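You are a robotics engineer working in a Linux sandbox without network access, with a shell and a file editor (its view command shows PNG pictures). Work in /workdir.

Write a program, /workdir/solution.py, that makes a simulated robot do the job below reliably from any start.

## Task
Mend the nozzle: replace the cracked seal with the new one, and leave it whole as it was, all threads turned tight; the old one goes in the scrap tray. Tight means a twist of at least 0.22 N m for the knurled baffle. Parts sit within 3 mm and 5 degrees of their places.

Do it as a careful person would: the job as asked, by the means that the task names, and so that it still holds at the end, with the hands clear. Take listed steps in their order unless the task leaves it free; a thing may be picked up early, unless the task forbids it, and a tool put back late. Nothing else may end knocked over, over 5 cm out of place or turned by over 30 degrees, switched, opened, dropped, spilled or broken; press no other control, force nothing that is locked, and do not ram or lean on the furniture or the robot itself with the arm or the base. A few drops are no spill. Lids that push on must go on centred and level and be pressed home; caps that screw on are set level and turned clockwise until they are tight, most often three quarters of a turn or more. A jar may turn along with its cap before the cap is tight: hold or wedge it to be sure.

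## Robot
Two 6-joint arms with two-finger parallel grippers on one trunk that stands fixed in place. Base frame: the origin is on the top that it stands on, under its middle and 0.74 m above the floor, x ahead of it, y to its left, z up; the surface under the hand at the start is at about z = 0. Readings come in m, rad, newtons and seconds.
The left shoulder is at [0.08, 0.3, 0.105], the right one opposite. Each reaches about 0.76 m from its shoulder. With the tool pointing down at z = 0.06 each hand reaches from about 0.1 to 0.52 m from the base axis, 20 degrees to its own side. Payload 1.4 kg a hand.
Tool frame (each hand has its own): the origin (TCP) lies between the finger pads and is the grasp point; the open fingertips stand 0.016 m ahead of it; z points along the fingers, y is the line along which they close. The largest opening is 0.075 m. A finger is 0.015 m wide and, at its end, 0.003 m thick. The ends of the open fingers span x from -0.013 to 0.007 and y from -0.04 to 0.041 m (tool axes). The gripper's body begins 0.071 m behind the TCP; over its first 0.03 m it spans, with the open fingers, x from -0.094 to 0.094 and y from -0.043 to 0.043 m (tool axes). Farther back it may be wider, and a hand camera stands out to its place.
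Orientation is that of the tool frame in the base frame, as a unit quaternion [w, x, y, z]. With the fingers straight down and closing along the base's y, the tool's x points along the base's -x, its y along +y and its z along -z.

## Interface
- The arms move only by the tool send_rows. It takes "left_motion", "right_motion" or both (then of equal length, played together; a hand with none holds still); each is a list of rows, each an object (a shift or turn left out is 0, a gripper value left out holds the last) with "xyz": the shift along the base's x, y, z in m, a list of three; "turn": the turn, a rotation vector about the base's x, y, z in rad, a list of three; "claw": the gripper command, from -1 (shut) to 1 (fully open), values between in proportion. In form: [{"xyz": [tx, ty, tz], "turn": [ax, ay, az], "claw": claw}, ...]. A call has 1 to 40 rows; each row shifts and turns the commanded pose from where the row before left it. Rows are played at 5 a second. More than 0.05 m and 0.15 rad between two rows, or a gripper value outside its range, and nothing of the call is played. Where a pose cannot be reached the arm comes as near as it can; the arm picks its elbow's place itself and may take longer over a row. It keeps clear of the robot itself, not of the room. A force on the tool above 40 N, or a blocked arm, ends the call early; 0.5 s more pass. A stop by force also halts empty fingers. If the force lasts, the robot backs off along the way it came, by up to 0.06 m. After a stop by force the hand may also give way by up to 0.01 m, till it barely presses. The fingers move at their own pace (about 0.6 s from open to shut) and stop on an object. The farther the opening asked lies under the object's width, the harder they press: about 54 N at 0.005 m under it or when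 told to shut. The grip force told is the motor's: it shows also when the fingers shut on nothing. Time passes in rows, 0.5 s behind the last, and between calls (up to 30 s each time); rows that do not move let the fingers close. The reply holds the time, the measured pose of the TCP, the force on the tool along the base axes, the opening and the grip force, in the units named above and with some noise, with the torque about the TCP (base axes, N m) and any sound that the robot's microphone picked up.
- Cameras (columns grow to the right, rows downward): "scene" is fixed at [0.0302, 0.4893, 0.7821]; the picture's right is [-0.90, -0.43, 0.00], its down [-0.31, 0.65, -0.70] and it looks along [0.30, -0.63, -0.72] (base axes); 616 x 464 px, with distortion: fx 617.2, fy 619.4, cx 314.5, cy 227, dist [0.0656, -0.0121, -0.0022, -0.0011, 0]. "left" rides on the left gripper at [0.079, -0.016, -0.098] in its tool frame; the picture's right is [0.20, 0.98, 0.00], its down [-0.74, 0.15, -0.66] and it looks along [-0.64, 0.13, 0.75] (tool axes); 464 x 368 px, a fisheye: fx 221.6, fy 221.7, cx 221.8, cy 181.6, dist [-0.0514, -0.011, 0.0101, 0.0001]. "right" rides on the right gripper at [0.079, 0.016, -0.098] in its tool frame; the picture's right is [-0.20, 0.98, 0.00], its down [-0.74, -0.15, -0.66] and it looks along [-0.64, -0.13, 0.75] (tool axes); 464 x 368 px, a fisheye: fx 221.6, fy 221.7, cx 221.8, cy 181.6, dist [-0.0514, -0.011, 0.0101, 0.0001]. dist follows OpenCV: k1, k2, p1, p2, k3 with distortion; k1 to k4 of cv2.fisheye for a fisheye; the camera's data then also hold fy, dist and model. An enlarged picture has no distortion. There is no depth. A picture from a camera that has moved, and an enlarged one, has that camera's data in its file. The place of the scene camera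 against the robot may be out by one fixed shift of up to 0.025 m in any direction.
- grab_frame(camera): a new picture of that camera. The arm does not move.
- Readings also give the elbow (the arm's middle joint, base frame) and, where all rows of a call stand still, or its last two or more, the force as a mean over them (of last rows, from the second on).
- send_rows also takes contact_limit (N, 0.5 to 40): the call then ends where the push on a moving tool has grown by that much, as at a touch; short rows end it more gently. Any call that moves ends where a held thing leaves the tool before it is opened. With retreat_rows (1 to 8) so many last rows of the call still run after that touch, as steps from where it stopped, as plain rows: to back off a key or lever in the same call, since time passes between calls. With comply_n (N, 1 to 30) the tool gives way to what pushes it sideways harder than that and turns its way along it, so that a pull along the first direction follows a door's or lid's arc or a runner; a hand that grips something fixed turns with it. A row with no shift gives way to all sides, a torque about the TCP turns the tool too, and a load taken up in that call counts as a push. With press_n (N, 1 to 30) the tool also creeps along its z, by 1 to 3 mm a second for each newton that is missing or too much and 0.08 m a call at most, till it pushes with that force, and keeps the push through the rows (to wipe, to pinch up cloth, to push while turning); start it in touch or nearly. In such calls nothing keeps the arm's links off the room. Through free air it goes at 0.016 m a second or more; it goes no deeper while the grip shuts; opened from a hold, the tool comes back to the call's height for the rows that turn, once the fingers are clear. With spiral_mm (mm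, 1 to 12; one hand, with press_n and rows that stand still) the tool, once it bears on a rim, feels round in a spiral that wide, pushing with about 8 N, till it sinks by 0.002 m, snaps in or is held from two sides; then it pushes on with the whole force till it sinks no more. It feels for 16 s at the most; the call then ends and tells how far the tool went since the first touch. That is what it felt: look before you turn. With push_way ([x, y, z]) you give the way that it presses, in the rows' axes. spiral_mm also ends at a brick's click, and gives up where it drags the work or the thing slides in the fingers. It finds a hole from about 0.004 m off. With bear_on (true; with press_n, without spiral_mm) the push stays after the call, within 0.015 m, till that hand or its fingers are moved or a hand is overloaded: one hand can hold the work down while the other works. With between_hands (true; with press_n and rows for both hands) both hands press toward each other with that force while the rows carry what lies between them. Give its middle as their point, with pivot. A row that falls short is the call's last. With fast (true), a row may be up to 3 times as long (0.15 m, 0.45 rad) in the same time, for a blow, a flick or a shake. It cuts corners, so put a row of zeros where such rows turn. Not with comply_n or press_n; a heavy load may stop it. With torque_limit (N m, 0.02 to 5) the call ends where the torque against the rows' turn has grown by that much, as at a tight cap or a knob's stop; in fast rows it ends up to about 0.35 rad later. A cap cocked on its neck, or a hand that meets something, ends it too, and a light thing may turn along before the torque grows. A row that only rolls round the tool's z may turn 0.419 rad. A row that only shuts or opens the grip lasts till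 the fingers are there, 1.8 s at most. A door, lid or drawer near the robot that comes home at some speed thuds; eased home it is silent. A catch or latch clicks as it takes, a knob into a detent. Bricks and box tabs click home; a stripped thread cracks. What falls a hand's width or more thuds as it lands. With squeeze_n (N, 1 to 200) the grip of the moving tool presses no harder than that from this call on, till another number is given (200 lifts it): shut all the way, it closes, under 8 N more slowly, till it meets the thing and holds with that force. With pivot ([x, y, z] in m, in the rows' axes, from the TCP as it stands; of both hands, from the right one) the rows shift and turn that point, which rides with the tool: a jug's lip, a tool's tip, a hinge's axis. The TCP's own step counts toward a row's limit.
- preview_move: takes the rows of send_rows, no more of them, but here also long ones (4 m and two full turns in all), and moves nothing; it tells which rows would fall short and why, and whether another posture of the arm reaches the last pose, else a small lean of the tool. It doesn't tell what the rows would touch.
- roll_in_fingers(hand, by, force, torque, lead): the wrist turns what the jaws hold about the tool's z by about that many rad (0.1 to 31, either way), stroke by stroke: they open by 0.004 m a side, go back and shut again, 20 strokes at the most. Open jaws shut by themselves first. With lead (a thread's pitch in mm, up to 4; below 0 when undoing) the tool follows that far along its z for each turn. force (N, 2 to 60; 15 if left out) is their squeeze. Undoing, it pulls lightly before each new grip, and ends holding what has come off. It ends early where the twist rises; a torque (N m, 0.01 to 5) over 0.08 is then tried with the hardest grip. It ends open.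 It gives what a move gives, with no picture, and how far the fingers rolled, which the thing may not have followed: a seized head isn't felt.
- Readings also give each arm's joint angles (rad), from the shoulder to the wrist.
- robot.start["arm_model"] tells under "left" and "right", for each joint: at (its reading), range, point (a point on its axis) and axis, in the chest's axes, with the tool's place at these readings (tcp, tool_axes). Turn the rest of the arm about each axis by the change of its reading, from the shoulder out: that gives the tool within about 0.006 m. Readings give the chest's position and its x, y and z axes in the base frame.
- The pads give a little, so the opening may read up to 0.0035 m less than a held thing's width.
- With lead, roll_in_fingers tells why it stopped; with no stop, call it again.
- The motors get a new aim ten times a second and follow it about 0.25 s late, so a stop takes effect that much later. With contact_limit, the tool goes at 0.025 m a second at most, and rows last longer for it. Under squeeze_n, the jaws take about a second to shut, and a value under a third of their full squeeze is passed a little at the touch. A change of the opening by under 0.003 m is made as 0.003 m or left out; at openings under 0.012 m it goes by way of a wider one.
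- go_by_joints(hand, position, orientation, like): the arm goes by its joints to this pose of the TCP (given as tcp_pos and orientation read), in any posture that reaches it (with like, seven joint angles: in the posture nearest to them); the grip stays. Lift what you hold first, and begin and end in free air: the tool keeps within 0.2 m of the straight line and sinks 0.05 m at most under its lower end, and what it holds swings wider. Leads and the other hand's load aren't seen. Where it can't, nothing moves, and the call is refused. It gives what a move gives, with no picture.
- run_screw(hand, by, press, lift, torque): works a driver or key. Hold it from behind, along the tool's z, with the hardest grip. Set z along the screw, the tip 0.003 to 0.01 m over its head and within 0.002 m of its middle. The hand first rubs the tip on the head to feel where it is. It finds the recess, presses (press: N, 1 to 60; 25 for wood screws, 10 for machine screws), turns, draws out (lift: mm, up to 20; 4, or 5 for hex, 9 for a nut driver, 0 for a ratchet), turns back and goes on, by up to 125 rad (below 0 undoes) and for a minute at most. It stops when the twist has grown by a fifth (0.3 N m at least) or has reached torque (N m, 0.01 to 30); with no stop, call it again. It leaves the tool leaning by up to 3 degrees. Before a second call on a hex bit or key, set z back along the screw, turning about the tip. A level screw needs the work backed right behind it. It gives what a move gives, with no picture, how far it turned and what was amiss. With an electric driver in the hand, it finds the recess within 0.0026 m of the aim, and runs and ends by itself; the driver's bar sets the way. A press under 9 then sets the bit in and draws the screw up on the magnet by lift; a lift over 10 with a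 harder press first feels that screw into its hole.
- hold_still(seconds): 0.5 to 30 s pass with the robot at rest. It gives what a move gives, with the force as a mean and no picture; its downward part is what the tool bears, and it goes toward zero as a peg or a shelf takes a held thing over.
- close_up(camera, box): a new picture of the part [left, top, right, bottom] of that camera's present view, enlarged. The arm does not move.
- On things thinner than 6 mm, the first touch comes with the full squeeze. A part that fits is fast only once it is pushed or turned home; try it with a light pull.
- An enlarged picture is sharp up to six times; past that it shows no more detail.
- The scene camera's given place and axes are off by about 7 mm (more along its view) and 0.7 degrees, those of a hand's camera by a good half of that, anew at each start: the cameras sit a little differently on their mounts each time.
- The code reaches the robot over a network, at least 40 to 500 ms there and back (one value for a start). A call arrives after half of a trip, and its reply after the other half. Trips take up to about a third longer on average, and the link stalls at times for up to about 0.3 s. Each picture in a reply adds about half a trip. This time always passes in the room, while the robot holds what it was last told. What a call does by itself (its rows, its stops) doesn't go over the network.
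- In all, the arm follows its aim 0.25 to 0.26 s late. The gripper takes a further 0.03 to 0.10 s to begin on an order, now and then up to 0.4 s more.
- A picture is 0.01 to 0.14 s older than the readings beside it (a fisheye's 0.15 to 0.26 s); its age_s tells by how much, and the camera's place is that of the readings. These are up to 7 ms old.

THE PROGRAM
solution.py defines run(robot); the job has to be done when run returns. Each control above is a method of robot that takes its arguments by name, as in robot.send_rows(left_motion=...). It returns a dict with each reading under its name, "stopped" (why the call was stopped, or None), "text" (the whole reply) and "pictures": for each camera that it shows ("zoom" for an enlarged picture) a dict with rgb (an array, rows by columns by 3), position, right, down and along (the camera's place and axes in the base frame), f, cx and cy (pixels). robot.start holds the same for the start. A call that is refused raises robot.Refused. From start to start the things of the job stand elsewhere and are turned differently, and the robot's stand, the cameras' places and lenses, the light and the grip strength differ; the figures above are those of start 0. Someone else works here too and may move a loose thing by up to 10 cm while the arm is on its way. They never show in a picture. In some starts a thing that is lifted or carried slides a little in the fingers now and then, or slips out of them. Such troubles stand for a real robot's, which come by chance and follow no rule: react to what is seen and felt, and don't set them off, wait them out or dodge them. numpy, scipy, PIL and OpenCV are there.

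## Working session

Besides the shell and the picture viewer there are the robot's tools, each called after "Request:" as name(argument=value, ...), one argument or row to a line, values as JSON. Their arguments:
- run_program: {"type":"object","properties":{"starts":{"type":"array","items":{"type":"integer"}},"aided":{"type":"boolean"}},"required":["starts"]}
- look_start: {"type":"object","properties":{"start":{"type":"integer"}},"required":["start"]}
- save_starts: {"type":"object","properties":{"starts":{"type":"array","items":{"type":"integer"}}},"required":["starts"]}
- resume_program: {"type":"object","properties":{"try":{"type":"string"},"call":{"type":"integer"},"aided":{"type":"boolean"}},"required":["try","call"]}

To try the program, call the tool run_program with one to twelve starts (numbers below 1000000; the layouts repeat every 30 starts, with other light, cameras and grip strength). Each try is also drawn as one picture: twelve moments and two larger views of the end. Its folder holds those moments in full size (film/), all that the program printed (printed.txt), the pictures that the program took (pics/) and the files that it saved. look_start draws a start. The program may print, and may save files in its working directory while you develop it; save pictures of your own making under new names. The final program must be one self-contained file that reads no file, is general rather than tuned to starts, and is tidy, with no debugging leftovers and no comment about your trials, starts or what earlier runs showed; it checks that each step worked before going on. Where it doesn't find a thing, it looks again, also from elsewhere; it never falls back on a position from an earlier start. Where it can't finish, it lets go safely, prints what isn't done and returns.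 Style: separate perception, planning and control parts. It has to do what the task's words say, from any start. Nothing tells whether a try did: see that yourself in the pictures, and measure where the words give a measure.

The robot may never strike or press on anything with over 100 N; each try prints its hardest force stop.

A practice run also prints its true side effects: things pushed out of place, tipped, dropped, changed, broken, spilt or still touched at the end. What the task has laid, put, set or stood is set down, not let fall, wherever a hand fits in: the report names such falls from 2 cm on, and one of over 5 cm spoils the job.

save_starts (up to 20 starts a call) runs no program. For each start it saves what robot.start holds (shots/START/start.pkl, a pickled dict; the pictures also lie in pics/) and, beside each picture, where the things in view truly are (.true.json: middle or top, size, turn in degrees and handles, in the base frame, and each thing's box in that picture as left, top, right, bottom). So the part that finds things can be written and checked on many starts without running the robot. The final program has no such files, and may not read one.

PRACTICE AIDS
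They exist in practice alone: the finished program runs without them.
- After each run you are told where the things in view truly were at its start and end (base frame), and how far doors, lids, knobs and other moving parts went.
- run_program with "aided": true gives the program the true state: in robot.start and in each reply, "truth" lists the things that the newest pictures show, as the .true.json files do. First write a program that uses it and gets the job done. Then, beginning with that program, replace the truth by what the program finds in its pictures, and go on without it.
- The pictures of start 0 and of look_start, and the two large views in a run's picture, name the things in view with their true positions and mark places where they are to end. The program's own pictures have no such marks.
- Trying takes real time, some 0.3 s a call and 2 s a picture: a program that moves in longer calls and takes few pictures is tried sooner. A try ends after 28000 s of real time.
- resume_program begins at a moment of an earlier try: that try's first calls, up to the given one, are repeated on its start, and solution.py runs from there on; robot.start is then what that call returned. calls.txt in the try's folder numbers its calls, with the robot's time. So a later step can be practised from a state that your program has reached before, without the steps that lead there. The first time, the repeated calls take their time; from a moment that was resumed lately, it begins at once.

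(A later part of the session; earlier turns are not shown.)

```bash
cd /workdir && cat src/g_plan.py src/h_arm.py
```

```text
# ======================================================================================
# Planning, part 2: what stands where, and where the hand and the parts can go
# ======================================================================================

ROOM = 0.012
LEANS = np.arange(0, 41, 5) * DEG
TURNS = np.arange(-180, 180, 15) * DEG
WIDEST_ROLL = 106 * DEG


def signed_gap(beyond):
    return np.linalg.norm(np.maximum(beyond, 0), axis=-1) + np.minimum(beyond.max(-1), 0)


def box_gap(points, place, low, high):
    local = apply(inv(place), points)
    return signed_gap(np.maximum(np.array(low) - local, local - high))


def post_gap(points, place, radius, top):
    local = apply(inv(place), points)
    return signed_gap(np.stack([np.hypot(local[..., 0], local[..., 1]) - radius, local[..., 2] - top], -1))


def tray_gap(points, place):
    """Distance to the tray's walls."""
    local = apply(inv(place), points)
    from_wall = abs(signed_gap(abs(local[..., :2]) - TRAY_SIZE[:2] / 2 + TRAY_TAPER)) - TRAY_TAPER
    return signed_gap(np.stack([from_wall, local[..., 2] - TRAY_SIZE[2]], -1))


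def hand_points(opening):
    """Points on the outside of the fingers, the gripper's body and its camera, in the tool frame."""
    finger = np.array([(7, 36, -57), (7, 8, -12), (7, 3, 16), (-6, 3, 16), (-40, 10, -23), (-95, 25, -50),
                       (-95, 0, -50), (-40, 0, -23), (-6, 0, 16), (7, 0, 16)]) * MM
    body = np.array([(0, 45, -71), (-94, 45, -71), (-94, -45, -71), (0, -45, -71), (0, 16, -100), (79, 16, -98)]) * MM
    lines = [beside(finger, opening, -1), beside(finger, opening, 1), body]
    points = [np.linspace(a, b, int(np.linalg.norm(b - a) / 0.012) + 2) for line in lines for a, b in zip(line, line[1:])]
    return np.vstack(points + [corners(shift(*body[-1]), 0.016, 0.016, -0.016, 0.016)])


class Bench:
    """What is known of the table: the nozzle and the parts on its stem, and the loose things."""

    def __init__(self, shoulders):
        self.shoulders = [shift(*point[:2]) for point in shoulders]
        self.nozzle, self.leaflet = None, None
        self.stack = list(WORN_STACK)
        self.places = {}

    def board(self):
        return self.leaflet @ pose(rot(Y * LEAFLET_LEAN))

    def gap_to_robot(self, points):
        right, left = self.shoulders
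        gaps = [box_gap(points, place, (-0.04, -0.105, -1), (0.04, 0.105, 0.01)) for place in (right, left)]
        gaps += [post_gap(points, place, 0.055, 1) for place in (right, left, np.eye(4))]
        return np.min(gaps + [box_gap(points, left, (0, -0.06, 0.11), (0.45, 0.06, 1))], 0)

    def gap_to_leaflet(self, points):
        if self.leaflet is None:
            return np.full(points.shape[:-1], np.inf)
        half = LEAFLET_WIDTH / 2 + 0.015
        return box_gap(points, self.board(), (-0.003, -half, 0), (0.2, half, LEAFLET_LENGTH))

    def gap_to_nozzle(self, points):
        boxes = [((-0.07, -0.05, -1), (0.07, 0.05, 0.008)), ((-0.065, -0.038, -1), (0, 0.038, 0.028)),
                 ((0, -0.012, -1), (0.113, 0.012, 0.033))]
        gaps = [box_gap(points, self.nozzle, low, high) for low, high in boxes]
        return np.min(gaps + [post_gap(points, self.nozzle, SLEEVE.radius, BAFFLE.seat + BAFFLE.height)], 0)

    def gap(self, points, but=None):
        """The distance from each point to the nearest thing, the table aside."""
        gaps = [self.gap_to_robot(points), self.gap_to_leaflet(points), self.gap_to_nozzle(points)]
        for thing, place in self.places.items():
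            if thing is not but:
                gaps.append(tray_gap(points, place) if thing is TRAY else
                            post_gap(points, place, thing.radius, thing.height))
        return np.min(gaps, 0)

    def depth_on_table(self, points):
        """How far each point lies inside the ring of things that are known to stand on the table."""
        feet = [corners(place, 0.036, 0.1, 0, 0) for place in self.shoulders] + [corners(self.nozzle, 0.07, 0.05, 0, 0)]
        feet += [corners(place, 0.06, 0.045, 0, 0) if thing is TRAY else place[None, :3, 3]
                 for thing, place in self.places.items()]
        if self.leaflet is not None:
            feet.append(corners(self.leaflet, 0, LEAFLET_WIDTH / 2 - 0.03, 0, 0))
        sides = ConvexHull(np.vstack(feet)[:, :2]).equations
        return -(points[..., :2] @ sides[:, :2].T + sides[:, 2]).max(-1)


def grasp_on(part, place, turn=0.0, lean=0.0):
    """The tool's pose on a part, turned about the part's axis and leaned about the fingertips."""
    height = part.grip - FINGERTIPS[2, 3] + 0.003 * np.sin(lean)
    return place @ hand_at(Z * height, turn, lean) @ shift(x=-0.008 * np.sin(lean)) @ inv(FINGERTIPS)


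class Planner:
    """Chooses the hand's poses for looking, taking and setting down."""

    def __init__(self, reach, bench):
        self.reach, self.bench = reach, bench

    def roll(self, T):
        return abs(wrap(yaw_of_hand(T) - self.reach.bearing(T)))

    def cheapest(self, options, part):
        """Of these (cost, tool pose) pairs, the best pose in reach; want of room adds to the cost."""
        hand = hand_points(part.opening)
        best, least = None, np.inf
        for cost, T in sorted(options, key=lambda option: option[0]):
            if cost < least and self.roll(T) < WIDEST_ROLL:
                way_down = apply(T, hand) + Z * np.array([0, 0.02, 0.05, 0.09])[:, None, None]
                room = self.bench.gap(way_down, but=part).min()
                cost += 200 * max(ROOM - room, 0)
                if room > -3 * MM and cost < least and self.reach.allows(shift(z=0.015) @ T):
                    best, least = T, cost
        if best is None:
            raise Trouble(f"there is no room for the hand with the {part.name}")
        return best

    def grasp(self, part):
        """How to take a loose part: upright if that can be, and as the hand held it before."""
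        place = self.bench.places[part]
        grasps = [(4 * lean + 0.4 * abs(turn), grasp_on(part, place, turn, lean)) for turn in TURNS for lean in LEANS]
        return self.cheapest([(cost + 0.3 * self.roll(T), T) for cost, T in grasps], part)

    def parking(self, part, held):
        """The tool's pose that stands the held part on a free spot of the table, near the nozzle."""
        bench, base = self.bench, self.reach.base
        spots = TABLE[::4, ::4].reshape(-1, 3)
        distance = np.linalg.norm((spots - base)[:, :2], axis=1)
        spots = spots[(distance > 0.17) & (distance < 0.38)]
        gap = bench.gap(spots + Z * 0.005) - part.radius
        if TRAY in bench.places:
            gap = np.minimum(gap, box_gap(spots, bench.places[TRAY], -TRAY_SIZE / 2, TRAY_SIZE / 2) - part.radius)
        depth = bench.depth_on_table(spots) - part.radius
        cost = (3 * np.linalg.norm(spots - bench.nozzle[:3, 3], axis=1)
                + 60 * np.maximum(0.04 - gap, 0) + 60 * np.maximum(0.025 - depth, 0))
        usable = [i for i in np.argsort(cost) if gap[i] > 0.012 and depth[i] > 0]
        along = yaw_of_hand(inv(held))
        options = [(cost[i] + 0.4 * abs(roll), upright(spots[i], heading(spots[i] - base) + roll - along) @ inv(held))
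                   for i in usable[:60] for roll in TURNS[6:19:2]]
        return self.cheapest(options, part)

    def scrapping(self, part, held):
        """The tool's pose that lays the held part in the tray; far out, it is set down edge first."""
        options = []
        for x, turn, lean in itertools.product((-0.02, 0, 0.02), TURNS, LEANS):
            place = self.bench.places[TRAY] @ upright((x, 0, TRAY_FLOOR + part.radius * np.sin(lean)), turn)
            T = place @ inv(held)
            tipped = pose(rot(-lean * T[:3, 1]) @ place[:3, :3], place[:3, 3]) @ inv(held)
            options.append((4 * lean + 10 * abs(x) + 0.3 * self.roll(T), tipped))
        return self.cheapest(options, part)

    def lookout(self, place, height=TRAVEL_HEIGHT):
        """A pose from which the camera sees a place, kept back from the leaflet."""
        bearing, distance = self.reach.bearing(place), self.reach.distance(place)
        hand = hand_points(FULL_OPENING)
        for radius in np.arange(np.clip(distance - 0.02, 0.17, 0.5), 0.15, -0.02):
            T = self.reach.leaned(hand_at(polar(self.reach.base, radius, bearing, height), bearing))
            if self.bench.gap(apply(T, hand)).min() > ROOM:
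                break
        return T


# ======================================================================================
# Control, part 1: the arm with its camera
# ======================================================================================

class Arm:
    """Moves and pictures in true (calibrated) poses. While it holds a part, load is that part and
    held its place in the tool frame."""

    STILL = np.zeros(6)

    def __init__(self, robot, side):
        self.robot, self.side = robot, side
        self.chain = Chain(robot.start, side)
        self.load, self.held = None, None
        self.note(robot.start)
        self.fisheye = View(robot.start["pictures"][side])
        self.calibration = Calibration(self.chain, self.q, inv(self.read) @ self.fisheye.pose)
        self.reach = Reach(self.calibration)

    def note(self, reply):
        w, x, y, z = reply[self.side + "_orientation"]
        self.read = pose(Rotation.from_quat([x, y, z, w]).as_matrix(), reply[self.side + "_tcp_pos"])
        self.q = np.array(reply[self.side + "_joint angles"])[self.chain.used]
        self.opening = reply[self.side + "_finger_gap"]
        self.force = np.array(reply[self.side + "_force"])
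        self.torque = np.array(reply[self.side + "_torque"])
        self.stopped = reply["stopped"]
        self.reply = reply
        if self.load and not self.grips(self.load):
            part, self.load = self.load, None
            raise Trouble(f"the {part.name} is not between the fingers")

    def grips(self, part):
        return -6 * MM < self.opening - 2 * part.radius < 3 * MM

    @property
    def tool(self):
        return self.calibration.tool(self.read, self.q)

    @property
    def camera(self):
        return self.tool @ self.calibration.mount()

    def send(self, steps, claw=None, **options):
        """Play these shifts and turns. Tells whether the arm went through them all."""
        rows = [{"xyz": [float(v) for v in step[:3]], "turn": [float(v) for v in step[3:]]} for step in steps]
        if claw is not None:
            rows[0]["claw"] = float(claw)
        for first in range(0, len(rows), 40):
            self.note(self.robot.send_rows(**{self.side + "_motion": rows[first:first + 40]}, **options))
            if self.stopped:
                return False
        return True

    def follow(self, path, stride=0.03, swing=0.13, fast=False, **limits):
        """Go through these poses in straight lines. Tells whether no limit stopped the arm."""
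        steps, here, last = [], self.tool, self.read
        for goal in path:
            d = gap_between(here, goal)
            n = int(np.ceil(max(np.linalg.norm(d[:3]) / stride, np.linalg.norm(d[3:]) / swing) - 1e-6))
            for k in range(1, n + 1):
                q = self.calibration.joints_for(blend(here, goal, k / n))
                if q is None:
                    raise Trouble("a place is out of the arm's reach")
                steps.append(gap_between(last, self.chain.tool_at(q)))
                last = self.chain.tool_at(q)
            here = goal
        if not self.send(steps + [self.STILL], fast=fast, **limits) and not limits:
            raise Trouble("the arm was stopped on its way")
        return not self.stopped

    def travel(self, goal):
        self.follow(self.reach.route(self.tool, goal), stride=0.04)

    def settle(self, goal, within=0.6 * MM, stride=0.01):
        """Go to a pose and work off what friction leaves over."""
        for _ in range(4):
            miss = gap_between(self.tool, goal)
            if np.linalg.norm(miss[:3]) < within and np.linalg.norm(miss[3:5]) < within / 0.07:
                break
            self.follow([goal], stride)

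    def lower(self, goal, force=12):
        """Go down to a pose, or till something bars the way. Tells by how much it fell short."""
        for _ in range(8):
            before = self.tool[2, 3]
            if self.follow([goal], stride=0.005, contact_limit=force) or before - self.tool[2, 3] < 1.5 * MM:
                break
        return self.tool[2, 3] - goal[2, 3]

    def rise(self, height):
        """Go straight up by this much; at the end of its reach, the hand leans."""
        levels = np.linspace(0, height, int(height / 0.015) + 2)[1:]
        self.follow([self.reach.leaned(shift(z=z) @ self.tool) for z in levels], stride=0.008)

    def open(self, width):
        self.load = None
        self.send([self.STILL], claw=np.clip(2 * width / FULL_OPENING - 1, -1, 1))

    def grip(self, part, place):
        self.load, self.held = part, inv(self.tool) @ place
        self.held[1, 3] = 0
        self.send([self.STILL] * 3, claw=-1, squeeze_n=part.squeeze)

    def look(self, points=None, fingers=False):
        """A picture from the hand: the whole view, or enlarged to these points of the base frame.
        The fingers are blanked out unless they are asked for."""
        if points is None:
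            picture = self.robot.grab_frame(camera=self.side)["pictures"][self.side]
        else:
            uv = self.fisheye.pixels(apply(inv(self.camera), points))
            size = np.array([self.fisheye.width, self.fisheye.height])
            middle = np.clip((uv.min(0) + uv.max(0)) / 2, 60, size - 60)
            half = np.clip(np.ptp(uv, axis=0).max() / 2 + 6, 40, 125)
            box = [int(v) for v in (*np.maximum(middle - half, 0), *np.minimum(middle + half, size))]
            picture = self.robot.close_up(camera=self.side, box=box)["pictures"]["zoom"]
        view = View(picture)
        self.read = view.pose @ inv(self.calibration.given_mount)
        view.pose = self.camera
        for side in () if fingers else (-1, 1):
            view.block(apply(self.tool, beside(np.vstack([FINGER, FINGER_ROOT]), self.opening, side)))
        return view
```

```bash
cd /workdir && cat src/i_eyes.py src/j_job.py
```

```text
# ======================================================================================
# Control, part 2: looking about
# ======================================================================================

SURE = 0.5
LOOKOUTS = [(0.21, 0.3, 8), (0.21, 1.1, 8), (0.21, -0.5, 8), (0.17, 0.7, 0), (0.17, -0.1, 0), (0.17, 1.35, 0),
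            (0.17, -0.9, 0), (0.26, 0.7, 25), (0.26, -0.1, 25), (0.26, 1.3, 25), (0.26, -0.9, 25), (0.21, -1.6, 8)]
NOZZLE_VIEWS = [(-0.04, 0.165, 0), (-0.02, 0.16, -1), (-0.02, 0.16, 1), (-0.10, 0.10, 0), (0, 0.15, 0)]


def spread_of(across, height, tilt, turn=1e-3):
    return np.array([across, across, height, tilt, tilt, turn])


class Eyes:
    """Takes the camera where it is needed and keeps the bench up to date with what it shows."""

    def __init__(self, arm, bench, planner):
        self.arm, self.bench, self.planner = arm, bench, planner
        self.calibration, self.reach = arm.calibration, arm.reach

    def lookouts(self):
        """Wide pictures, from one lookout after another."""
        for radius, bearing, lean in LOOKOUTS:
            self.arm.travel(self.reach.leaned(hand_at(polar(self.reach.base, radius, bearing, 0.19), bearing, lean * DEG)))
            yield self.arm.look()

    def survey(self):
        """Calibrate the arm on its own fingers and on the nozzle, and find the other things."""
        self.find_nozzle()
        self.learn_from_nozzle()
        lookouts = self.lookouts()
        views = list(itertools.islice(lookouts, 3))
        leaflet, strength = find_board(views, LEAFLET_WIDTH, LEAFLET_LEAN, self.bench.nozzle[:3, 3])
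        if strength > 0.2:
            self.bench.leaflet = leaflet
        for thing in (TRAY, NEW_SEAL):
            self.find(thing, views)

    def learn_from_fingers(self):
        arm, predict = self.arm, self.calibration.fingers_seen
        view = arm.look(apply(arm.tool, np.vstack([beside(FINGER[:5], arm.opening, side) for side in (-1, 1)])), True)
        expected, spread = self.calibration.expect(predict)
        fit = fit_around(view, fingers_shape(arm.opening), view.pose @ expected, spread, 0.007, enough=0.85)
        if fit.score > SURE:
            self.calibration.learn(predict, fit)
        return fit.score > SURE

    def find_nozzle(self):
        fingers_known = False
        for view in self.lookouts():
            fingers_known = fingers_known or self.learn_from_fingers()
            view.pose = self.arm.camera
            starts = [upright(p, yaw) for p in likely_places(view, NOZZLE, 1.0, 2) for yaw in TURNS]
            spread = spread_of(0.03, 0.015, 3 * DEG, 0.2)
            fit = best_of((Fit(view, NOZZLE.shape, start, spread, 0.012) for start in starts), 0.7)
            if fingers_known and fit and fit.score > 0.55:
                self.calibration.first_nozzle = upright(fit.place[:3, 3] * [1, 1, 0], heading(fit.place[:3, 0]))
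                self.calibration.learn(self.calibration.nozzle_seen(self.arm.read, self.arm.q), fit)
                self.bench.nozzle = self.calibration.nozzle()
                return
        raise Trouble("the nozzle was not found")

    def learn_from_nozzle(self):
        good = 0
        for back, height, roll in NOZZLE_VIEWS:
            bearing = self.reach.bearing(self.bench.nozzle)
            self.arm.travel(self.reach.leaned(hand_at(polar(self.bench.nozzle[:3, 3], back, bearing, height), bearing + roll)))
            fit = self.fit_nozzle(self.nozzle_picture(), WORN_STACK, 0.008)
            if fit.score > SURE:
                self.calibration.learn(self.calibration.nozzle_seen(self.arm.read, self.arm.q), fit)
                self.bench.nozzle, good = self.calibration.nozzle(), good + 1
        if good < 3:
            raise Trouble("the nozzle could not be measured")

    def nozzle_picture(self):
        points = [corners(self.bench.nozzle, 0.07, 0.05, 0, 0), corners(self.bench.nozzle, 0.02, 0.02, 0.1, 0.125)]
        if self.arm.load:
            points.append(self.outline_of(self.arm.load, self.arm.tool @ self.arm.held))
        return self.arm.look(np.vstack(points))

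    def outline_of(self, thing, place, margin=0.0):
        return corners(place, thing.radius + margin, thing.radius + margin, 0, thing.height)

    def load_cover(self):
        return [(self.arm.load.shape, self.arm.tool @ self.arm.held)] if self.arm.load else []

    def fit_nozzle(self, view, stack, step=0.004):
        expected, spread = self.calibration.expect(self.calibration.nozzle_seen(self.arm.read, self.arm.q))
        return fit_around(view, nozzle_shape(stack), view.pose @ expected, spread, step, enough=0.65, cover=self.load_cover())

    def see_load(self, view=None):
        """Measure where the held part sits between the fingers."""
        arm = self.arm
        expected = arm.tool @ arm.held
        view = view or arm.look(self.outline_of(arm.load, expected, 0.005))
        slides = sorted(itertools.product((0, -0.004, 0.004, -0.008, 0.008), repeat=2), key=np.linalg.norm)
        starts = (arm.tool @ shift(x, 0, z) @ arm.held for x, z in slides)
        fit = best_of((Fit(view, arm.load.shape, start, spread_of(0.003, 0.003, 3 * DEG)) for start in starts), 0.7)
        if fit.score < SURE:
            raise Trouble(f"the {arm.load.name} cannot be made out between the fingers")
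        arm.held = inv(arm.tool) @ fit.place

    def see_nozzle(self):
        """The nozzle's place as it looks from here; a held part is measured in the same picture."""
        view = self.nozzle_picture()
        if self.arm.load:
            self.see_load(view)
        fit = self.fit_nozzle(view, self.bench.stack)
        if fit.score < 0.4:
            raise Trouble("the nozzle cannot be made out")
        return fit.place

    def on_stem(self, part):
        """The place of a part that is the uppermost on the stem, or None if it is not there."""
        below = [other for other in self.bench.stack if other is not part]
        view = self.nozzle_picture()
        nozzle = self.fit_nozzle(view, below + [part]).place
        seat, cover = nozzle @ shift(z=part.seat), [(Shape([Lathe(STEM)]), nozzle)] * (part is not BAFFLE)
        starts = (seat @ shift(z=z) for z in np.arange(0, STUD_TOP + 0.002 - part.seat, 0.004))
        fit = best_of((Fit(view, part.shape, start, spread_of(0.001, 0.004, DEG), cover=cover) for start in starts), 0.7)
        return (nozzle, fit.place) if fit.score > SURE else (nozzle, None)

    def see(self, thing, guess, margin=0.012):
        """Measure a loose thing near this place from where the hand is. Tells whether it is there."""
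        view = self.arm.look(self.outline_of(thing, guess, margin + 0.005))
        turns = np.arange(0, thing.period, 15 * DEG) if thing.period else [0]
        spread = spread_of(margin, 0.0015, 0.6 * DEG, 0.15 if thing.period else 1e-3)
        rings = 1 if thing.period else int(np.ceil(margin / 0.007))
        fit = best_of((fit_around(view, thing.shape, guess @ upright((0, 0, 0), turn), spread, 0.007, rings,
                                  cover=self.load_cover()) for turn in turns), 0.7)
        if fit.score > SURE:
            self.bench.places[thing] = fit.place
        return fit.score > SURE

    def find(self, thing, views=()):
        """Look for a loose thing, in these pictures first, and measure its place from nearby."""
        bench = self.bench
        bench.places.pop(thing, None)
        weight = (bench.gap(TABLE + Z * 0.005) > 0.3 * thing.radius) & (np.linalg.norm(TABLE - self.reach.base, axis=-1) < 0.68)
        for view in itertools.chain(views, self.lookouts()):
            if bench.leaflet is not None:
                view.block(apply(bench.board(), [(0, y * LEAFLET_WIDTH / 2, z * LEAFLET_LENGTH)
                                                 for y, z in ((-1, 0), (1, 0), (1, 1), (-1, 1))]))
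            for p in likely_places(view, thing, weight):
                guess = upright(p, heading(p - self.reach.base))
                self.arm.travel(self.planner.lookout(guess))
                if self.see(thing, guess, 0.02):
                    return
        raise Trouble(f"the {thing.name} was not found")

    def visit(self, thing):
        """Go to see a loose thing where it was last, and look for it if it has gone."""
        if thing in self.bench.places:
            self.arm.travel(self.planner.lookout(self.bench.places[thing]))
            if self.see(thing, self.bench.places[thing]):
                return
        self.find(thing, [self.arm.look()])


# ======================================================================================
# Control, part 3: the job
# ======================================================================================

TRIES = 8
LOOKING_HEIGHT = 0.15
SEATED = 2 * MM
TIGHT = 0.2
STROKE, MOST_STROKES = 1.9, 12


class Job:
    """Takes the nozzle apart, scraps the cracked seal and builds the nozzle up with the new one."""

    def __init__(self, robot):
        self.arm = Arm(robot, "right")
        self.reach = self.arm.reach
        self.bench = Bench([self.arm.chain.base, Chain(robot.start, "left").base])
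        self.planner = Planner(self.reach, self.bench)
        self.eyes = Eyes(self.arm, self.bench, self.planner)
        self.steps = [("find the things", self.eyes.survey, None),
                      ("bring the new seal within easy reach", self.bring_near, NEW_SEAL),
                      *((f"take off the {part.name}", self.put_aside, part) for part in WORN_STACK[:0:-1]),
                      ("put the cracked seal in the scrap tray", self.scrap, OLD_SEAL),
                      *((f"put on the {part.name}", self.put_on, part) for part in MENDED_STACK),
                      ("turn the baffle tight", self.tighten, BAFFLE)]

    def run(self):
        """Work through the steps; one that does not work is begun again from what is seen then."""
        while self.steps:
            name, step, part = self.steps[0]
            for attempt in range(TRIES):
                try:
                    if attempt:
                        self.recover(part)
                    step(part) if part else step()
                    break
                except Trouble as trouble:
                    print(f"Trying to {name}: {trouble}.")
            else:
                raise Trouble(f"no way was found to {name}")
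            self.steps.pop(0)

    def recover(self, part):
        """Get clear, and note where a part that has left the fingers may have gone."""
        arm, bench = self.arm, self.bench
        if part and not arm.load:
            arm.open(part.opening)
            if part not in bench.stack and part not in bench.places and apart(arm.tool[:3, 3], bench.nozzle[:3, 3]) < 0.03:
                bench.stack.append(part)
        arm.rise(max(LOOKING_HEIGHT - arm.tool[2, 3], 0.002))

    # ---- the steps

    def bring_near(self, part):
        if self.arm.load or tilt_of(self.planner.grasp(part) @ FINGERS_DOWN) > 4 * DEG:
            self.put_aside(part)

    def put_aside(self, part):
        self.take(part)
        self.set_down(part, self.planner.parking(part, self.arm.held))

    def scrap(self, part):
        if not self.arm.load:
            self.eyes.visit(TRAY)
        self.take(part)
        self.set_down(part, self.planner.scrapping(part, self.arm.held))

    def put_on(self, part):
        if part not in self.bench.stack or not self.is_seated(part):
            self.take(part)
            if tilt_of(FINGERS_DOWN @ self.arm.held) > 7 * DEG:
                self.put_aside(part)
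                self.take(part)
            self.slide_on(part)
            if not self.is_seated(part):
                raise Trouble(f"the {part.name} is not on its seat")

    def tighten(self, part):
        """Screw the baffle down stroke by stroke, till the wrist feels it go tight."""
        arm = self.arm
        nozzle, foot = self.reach_for(part)
        for _ in range(MOST_STROKES):
            self.grip_for_stroke(part, nozzle, foot, STROKE)
            through = arm.follow(self.stroke(part, nozzle, foot, STROKE, -STROKE), torque_limit=TIGHT)
            show(arm, "stroke", nozzle[:3, 3])
            foot = max(foot - PITCH * STROKE / np.pi, part.seat)
            if not through:
                break
            arm.open(part.opening)
        arm.open(part.opening)
        arm.rise(0.03)

    # ---- work at the nozzle

    def on_axis(self, nozzle, height):
        """A place on the stem's axis that faces away from the shoulder."""
        return nozzle @ upright(Z * height, self.reach.bearing(nozzle) - heading(nozzle[:3, 0]))

    def look_at_stem(self, part):
        """The nozzle's place and how high the part's foot stands on it, or None if it is not there."""
        self.arm.travel(self.reach.leaned(self.on_axis(self.bench.nozzle, LOOKING_HEIGHT) @ FINGERS_DOWN))
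        nozzle, place = self.eyes.on_stem(part)
        if place is None:
            self.bench.stack.remove(part)
            raise Trouble(f"the {part.name} is not on the stem")
        return nozzle, (inv(nozzle) @ place)[2, 3]

    def is_seated(self, part):
        _, foot = self.look_at_stem(part)
        return foot < part.seat + part.thread + SEATED

    def reach_for(self, part):
        """Bring the open fingers down round the uppermost part on the stem."""
        arm = self.arm
        arm.open(part.opening)
        nozzle, foot = self.look_at_stem(part)
        foot = max(foot, part.seat)
        arm.follow([self.reach.leaned(grasp_on(part, self.on_axis(nozzle, foot + part.height + 0.004)))], stride=0.015)
        nozzle = self.eyes.see_nozzle()
        if arm.lower(grasp_on(part, self.on_axis(nozzle, foot))) > 4 * MM:
            raise Trouble(f"the fingers do not get round the {part.name}")
        return nozzle, foot

    def take_off(self, part):
        arm = self.arm
        nozzle, foot = self.reach_for(part)
        if part.thread:
            self.unscrew(part, nozzle, foot)
        else:
            arm.settle(grasp_on(part, self.on_axis(nozzle, foot)))
            arm.grip(part, self.on_axis(nozzle, foot))
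        self.bench.stack.remove(part)
        arm.rise(STUD_TOP + 0.008 - (arm.tool @ arm.held)[2, 3])

    def stroke(self, part, nozzle, foot, first, last):
        """The hand's poses as it turns the baffle from one roll to another and follows the thread."""
        return [grasp_on(part, self.on_axis(nozzle, foot + PITCH * (roll - first) / (2 * np.pi)), roll)
                for roll in np.linspace(first, last, 3)[1:]]

    def grip_for_stroke(self, part, nozzle, foot, roll):
        arm, place = self.arm, self.on_axis(nozzle, foot)
        arm.follow([grasp_on(part, place), grasp_on(part, place, roll)], swing=0.3, fast=True)
        arm.settle(grasp_on(part, place, roll))
        arm.grip(part, place @ upright((0, 0, 0), roll))

    def unscrew(self, part, nozzle, foot):
        """Turn the baffle back stroke by stroke, till it follows a light pull."""
        arm = self.arm
        for _ in range(MOST_STROKES):
            self.grip_for_stroke(part, nozzle, foot, -STROKE)
            path = self.stroke(part, nozzle, foot, -STROKE, STROKE)
            arm.follow(path)
            show(arm, "stroke", nozzle[:3, 3])
            foot = min(foot + PITCH * STROKE / np.pi, part.seat + part.thread)
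            if foot > part.seat + 0.8 * part.thread:
                before = arm.tool[2, 3]
                arm.follow([shift(z=0.006) @ arm.tool], stride=0.002, contact_limit=10)
                show(arm, "pull", nozzle[:3, 3])
                if arm.tool[2, 3] - before > 3 * MM:
                    return
                arm.follow(path[-1:])
            arm.open(part.opening)
        raise Trouble(f"the {part.name} does not come off")

    def over_stem(self, nozzle, foot):
        """The tool's pose that has the held part on the stem's axis, turned as it was if that can be."""
        place = self.on_axis(nozzle, foot)
        roll = yaw_of_hand(inv(self.arm.held))
        return self.reach.leaned(place @ upright((0, 0, 0), -roll if abs(roll) > 65 * DEG else 0) @ inv(self.arm.held))

    def slide_on(self, part):
        """Thread the held part on to the stem, lower it to its seat and let go."""
        arm = self.arm
        mouth = STUD_TOP if part.thread else STEM_TOP
        arm.travel(self.over_stem(self.bench.nozzle, STUD_TOP + 0.008))
        nozzle = self.eyes.see_nozzle()
        arm.settle(self.over_stem(nozzle, mouth + 0.005))
        nozzle = self.eyes.see_nozzle()
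        arm.settle(self.over_stem(nozzle, mouth + 0.003))
        bottom = part.seat + part.thread
        for foot in (max(mouth - 0.01, bottom), bottom):
            short = arm.lower(self.over_stem(nozzle, foot - 1.5 * MM))
            show(arm, "lower", nozzle[:3, 3])
            if short > 1.5 * MM + SEATED:
                raise Trouble(f"the {part.name} catches on the stem")
        arm.open(part.opening)
        self.bench.stack.append(part)
        arm.rise(LOOKING_HEIGHT - arm.tool[2, 3])

    # ---- work on the table

    def take(self, part):
        """Get a part into the fingers, from wherever it is, and measure how it sits there."""
        if not self.arm.load:
            self.take_off(part) if part in self.bench.stack else self.pick_up(part)
        self.eyes.see_load()

    def pick_up(self, part):
        arm, bench = self.arm, self.bench
        arm.open(part.opening)
        if part not in bench.places:
            self.eyes.visit(part)
        arm.travel(self.reach.leaned(shift(z=0.07) @ self.planner.grasp(part)))
        for height in (part.height + 0.008, 0):
            if not self.eyes.see(part, bench.places[part]):
                del bench.places[part]
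                raise Trouble(f"the {part.name} is no longer where it was")
            grasp = self.planner.grasp(part)
            if height:
                arm.follow([self.reach.leaned(shift(z=height) @ grasp)], stride=0.015)
        arm.settle(self.reach.leaned(shift(z=part.height + 0.003) @ grasp), within=1.5 * MM)
        if arm.lower(grasp) > 4 * MM:
            raise Trouble(f"the fingers do not get round the {part.name}")
        arm.settle(grasp, within=1 * MM)
        arm.grip(part, bench.places.pop(part))
        arm.rise(0.04)

    def set_down(self, part, goal):
        """Lower the held part till it stands where this pose of the tool puts it, and let go."""
        arm = self.arm
        arm.travel(self.reach.leaned(shift(z=0.05) @ goal))
        arm.follow([self.reach.leaned(shift(z=0.035) @ goal)])
        if arm.lower(shift(z=-1.5 * MM) @ goal) > 8 * MM:
            raise Trouble(f"something is in the way of the {part.name}")
        place = upright([*(arm.tool @ arm.held)[:2, 3], max((goal @ arm.held)[2, 3], 0)], heading((arm.tool @ arm.held)[:3, 0]))
        arm.open(part.opening)
        self.bench.places[part] = place
        arm.rise(0.05)
        if not self.eyes.see(part, place):
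            del self.bench.places[part]
            raise Trouble(f"the {part.name} is not where it was set down")


def run(robot):
    job = Job(robot)
    try:
        job.run()
        print("The nozzle is mended.")
    except (Trouble, robot.Refused) as trouble:
        print(f"Stopped: {trouble}. Not done: {'; '.join(name for name, _, _ in job.steps)}.")
```

```bash
cd /workdir && cat mk.sh dev/wrap.py dev/t1.py dev/t2.py dev/lib.py dev/pics.py dev/mix.py
```

```text
#!/bin/bash
cd /workdir; cat src/*.py dev/wrap.py "$@" > solution.py; python3 -m py_compile solution.py


# ---------------------------------------------------------------- development only
import pickle, time, traceback, sys
np.set_printoptions(precision=2,suppress=True,linewidth=200)
FITS=[]; LOG=open('dev.txt','w'); TRUTH={}; CLOCK=[0,0]; JOB=[]; LIMIT=[900]
def note(*a):
    LOG.write(f"[{CLOCK[0]:3d} {CLOCK[1]:6.1f}] "+' '.join(str(x) for x in a)+'\n'); LOG.flush()
def dump(): pickle.dump(FITS,open('log.pkl','wb'))
def extra(r): return [l for l in r['text'].split('\n') if l and not l.startswith(('left_','right_','chest','time_s','right joints','left joints','truth'))]
def show(a,tag='',ref=None):
    T=a.tool; p=T[:3,3] if ref is None else T[:3,3]-ref
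    note(f"{tag:10s} p{(p*1000).round(1)} tilt{(T[:2,2]/DEG).round(1)} yaw {yaw_of_hand(T)/DEG:.1f} f{a.force} tq{a.torque} gap {a.opening*1000:.1f} gf {a.reply[a.side+'_grasp_force']}",*[e[:400] for e in extra(a.reply)])
def true_of(name):
    t=TRUTH.get(name)
    return t and f"true{(np.array([*t['centre'][:2],t['foot_top_z'][0]])*1000).round()} yaw {t['yaw']} tilt {t['tilt']}"
def brief(T): return f"{(T[:3,3]*1000).round(1)} tilt{(T[:2,2]/DEG).round(1)} yaw {heading(T[:3,0])/DEG:.0f}"
class Spy:
    def __init__(s,r): s.r=r; s.start=r.start; s.Refused=r.Refused
    def __getattr__(s,k):
        f=getattr(s.r,k)
        def g(**kw):
            if CLOCK[1]>LIMIT[0]: raise RuntimeError('dev time limit')
            r=f(**kw); CLOCK[0]+=1; CLOCK[1]=r.get('time_s',CLOCK[1])
            if k in('grab_frame','close_up'):
                TRUTH.update({t['name']:t for t in r.get('truth') or [] if 'centre' in t})
            elif r['stopped']: note('   stop',k,{a:b for a,b in kw.items() if 'motion' not in a},r['stopped'][:90],'z',r['right_tcp_pos'][2],'f',r['right_force'],'gap',r['right_finger_gap'])
            return r
        return g
def spy(cls,name,after):
    f=getattr(cls,name)
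    def g(self,*a,**k):
        r=f(self,*a,**k); after(self,r,*a,**k); return r
    setattr(cls,name,g)
def announce(cls,name):
    f=getattr(cls,name)
    def g(self,*a,**k):
        note('==',name,*[x.name for x in a if isinstance(x,Thing)])
        try: return f(self,*a,**k)
        except Trouble as e: note('!!',name,e); raise
    setattr(cls,name,g)
def on_look(a,v,*x,**k):
    v.entry=dict(tag=sys._getframe(2).f_code.co_name+'/'+sys._getframe(3).f_code.co_name,call=CLOCK[0],pic={**v.lens,'rgb':cv2.imencode('.png',v.rgb)[1]},blocked=np.packbits(v.blocked),cam=v.pose,tool=a.tool,gap=a.opening,read=a.read,q=a.q,held=a.held if a.load else None,load=a.load and a.load.name,fits=[],truth=dict(TRUTH),n=len(FITS))
    FITS.append(v.entry)
spy(Arm,'look',on_look)
_init=Fit.__init__
def init(self,view,shape,*a,**k): _init(self,view,shape,*a,**k); self.view=view; self.shape=shape
Fit.__init__=init
_best=best_of
def best_of(fits,enough):
    b=_best(fits,enough)
    if b is not None and sys._getframe(2).f_code.co_name!='<genexpr>' and hasattr(b.view,'entry'):
        name=next((t.name for t in WORN_STACK+[NEW_SEAL,TRAY] if t.shape is b.shape),'nozzle' if b.shape.lathes else 'fingers')
        b.view.entry['fits'].append(dict(uv=b.uv,shown=b.shown,support=b.support,place=b.place,score=b.score,name=name))
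        note(f"   fit #{b.view.entry['n']} {name} {b.score:.2f}",brief(b.place),true_of(name) or '')
    return b
for n in ('put_aside','scrap','put_on','tighten','take_off','pick_up','set_down','slide_on','recover','unscrew'): announce(Job,n)
for n in ('find','visit'): announce(Eyes,n)
spy(Arm,'grip',lambda a,r,*x:show(a,'grip'))
spy(Arm,'lower',lambda a,r,*x,**k:show(a,f'short {r*1000:.1f}'))
spy(Eyes,'see_load',lambda e,r,*x:note('   held',brief(FINGERS_DOWN@e.arm.held)))
spy(Eyes,'survey',lambda e,r:note('   dq',e.calibration.state[:6]/DEG,'nozzle',brief(e.bench.nozzle),true_of('flow ring'),'leaflet',e.bench.leaflet is not None and brief(e.bench.leaflet),true_of('leaflet')))
_jinit=Job.__init__
def jinit(self,r): _jinit(self,r); JOB.append(self)
Job.__init__=jinit
_run=run
def after_job(job): pass
def run(robot):
    t=time.process_time()
    try: _run(Spy(robot)); after_job(JOB[0])
    except Exception: print(traceback.format_exc()[-900:])
    finally: dump(); print(f'calls {CLOCK[0]} pics {len(FITS)} sim {CLOCK[1]:.0f} cpu {time.process_time()-t:.0f}')
def after_job(job):
    if job.steps: return
    LIMIT[0]+=300
    a=job.arm; part=BAFFLE; nozzle,foot=job.reach_for(part); part.squeeze=50
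    job.grip_for_stroke(part,nozzle,foot,0.0); place=job.on_axis(nozzle,foot); note('breakaway test')
    for k in range(14):
        a.send([[0,0,0,0,0,0.03],a.STILL,a.STILL]); a.look(); show(a,f'undo {k}',nozzle[:3,3]); note(true_of(part.name))
    note('strip test')
    for k in range(36):
        a.send([[0,0,0,0,0,-0.04],a.STILL,a.STILL])
        if k%3==0: a.look(); note(true_of(part.name))
        show(a,f'do {k}',nozzle[:3,3])
    a.open(.06); a.rise(.03)
def run(robot):
    a=Arm(Spy(robot),'right'); B=a.chain.base; K=np.r_[[1e3]*3,[57.3]*3]
    G=hand_at(polar(B,.31,.6,.11),.6)
    def res(tag,goal):
        d=gap_between(goal,a.tool); R=rot(-Z*.6); note(tag,(np.r_[R@d[:3],R@d[3:]]*K).round(1),'dq',((a.q-a.calibration.joints_for(goal))/DEG).round(2))
    G=hand_at(polar(B,.2,-.3,.11),-.3)
    for r,still,gain in ((.22,1,1),(.22,4,1),(.22,1,.5),(.3,1,1),(.3,4,1),(.3,1,.5)):
        G=hand_at(polar(B,r,-.6,.11),-.6); note('---',r,still,gain)
        a.travel(shift(z=.03)@G); res('over',shift(z=.03)@G)
        a.follow([G],stride=.005); res('down',G)
        for k in range(5):
            d=gap_between(a.read,a.chain.tool_at(a.calibration.joints_for(G)))
            a.send([d*gain]+[a.STILL]*still); res(f'c{k}',G)
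        a.send([a.STILL]*3); res('rest',G); a.send([a.STILL]*6); res('rest',G)
        a.follow([hand_at(polar(B,.2,-.2,.16),-.2)])
import sys,glob,json,pickle,time,numpy as np,cv2
exec(''.join(open(f).read() for f in sorted(glob.glob('/workdir/src/*.py'))))
np.set_printoptions(precision=3,suppress=True,linewidth=200)
def load_view(l):
    pic=dict(l['pic'])
    if pic['rgb'].ndim<3: pic['rgb']=cv2.imdecode(pic['rgb'],1)
    v=View(pic)
    if 'cam' in l: v.pose=l['cam']
    if l.get('blocked') is not None: v.blocked=np.unpackbits(l['blocked'])[:v.height*v.width].reshape(v.height,v.width)
    return v
def overlay(v,fits,text='',s=1.4):
    im=cv2.resize(v.rgb[:,:,::-1],None,fx=s,fy=s,interpolation=cv2.INTER_CUBIC)
    for f in fits:
        uv,sh,su=(f.uv,f.shown,f.support) if not isinstance(f,dict) else (f['uv'],f['shown'],f['support'])
        for p,a,b in zip(uv,sh,su):
            if a: cv2.circle(im,tuple(int(round(((c+.5)*s-.5)*16)) for c in p),20,(0,255,0) if b>0.3 else (255,0,255),-1,cv2.LINE_AA,4)
    cv2.putText(im,text,(5,20),0,0.6,(255,255,0),2); return im
def montage(ims,cols,name='/workdir/tmp/a.png'):
    h=max(i.shape[0] for i in ims); w=max(i.shape[1] for i in ims); out=[]
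    for i in ims:
        c=np.zeros((h,w,3),np.uint8); c[:i.shape[0],:i.shape[1]]=i; out.append(c)
    while len(out)%cols: out.append(out[0]*0)
    cv2.imwrite(name,np.vstack([np.hstack(out[k:k+cols]) for k in range(0,len(out),cols)]))
# usage: pics.py RUN cols idx...
exec(open('/workdir/dev/lib.py').read())
L=pickle.load(open(glob.glob(f'/workdir/runs/{sys.argv[1]}/log.pkl')[0],'rb')); ims=[]
for i in [int(a) for a in sys.argv[3:]] or range(len(L)):
    v=load_view(L[i]); ims.append(overlay(v,L[i]['fits'],f"{i} "+' '.join(f"{f['name'][:9]} {f['score']:.2f}" for f in L[i]['fits']),s=1.0))
montage(ims,int(sys.argv[2]))
# usage: mix.py cols run:idx ...
exec(open('/workdir/dev/lib.py').read())
import functools
@functools.cache
def log(r): return pickle.load(open(glob.glob(f'/workdir/runs/{r.replace("_","_start")}/log.pkl')[0],'rb'))
ims=[]
for a in sys.argv[2:]:
    r,ii=a.split(':')
    for i in ii.split(','):
        l=log(r)[int(i)]; v=load_view(l); ims.append(overlay(v,l['fits'],f"{r}:{i} "+' '.join(f"{f['name'][:4]} {f['score']:.2f}" for f in l['fits']),s=1.0))
montage(ims,int(sys.argv[1]))
```

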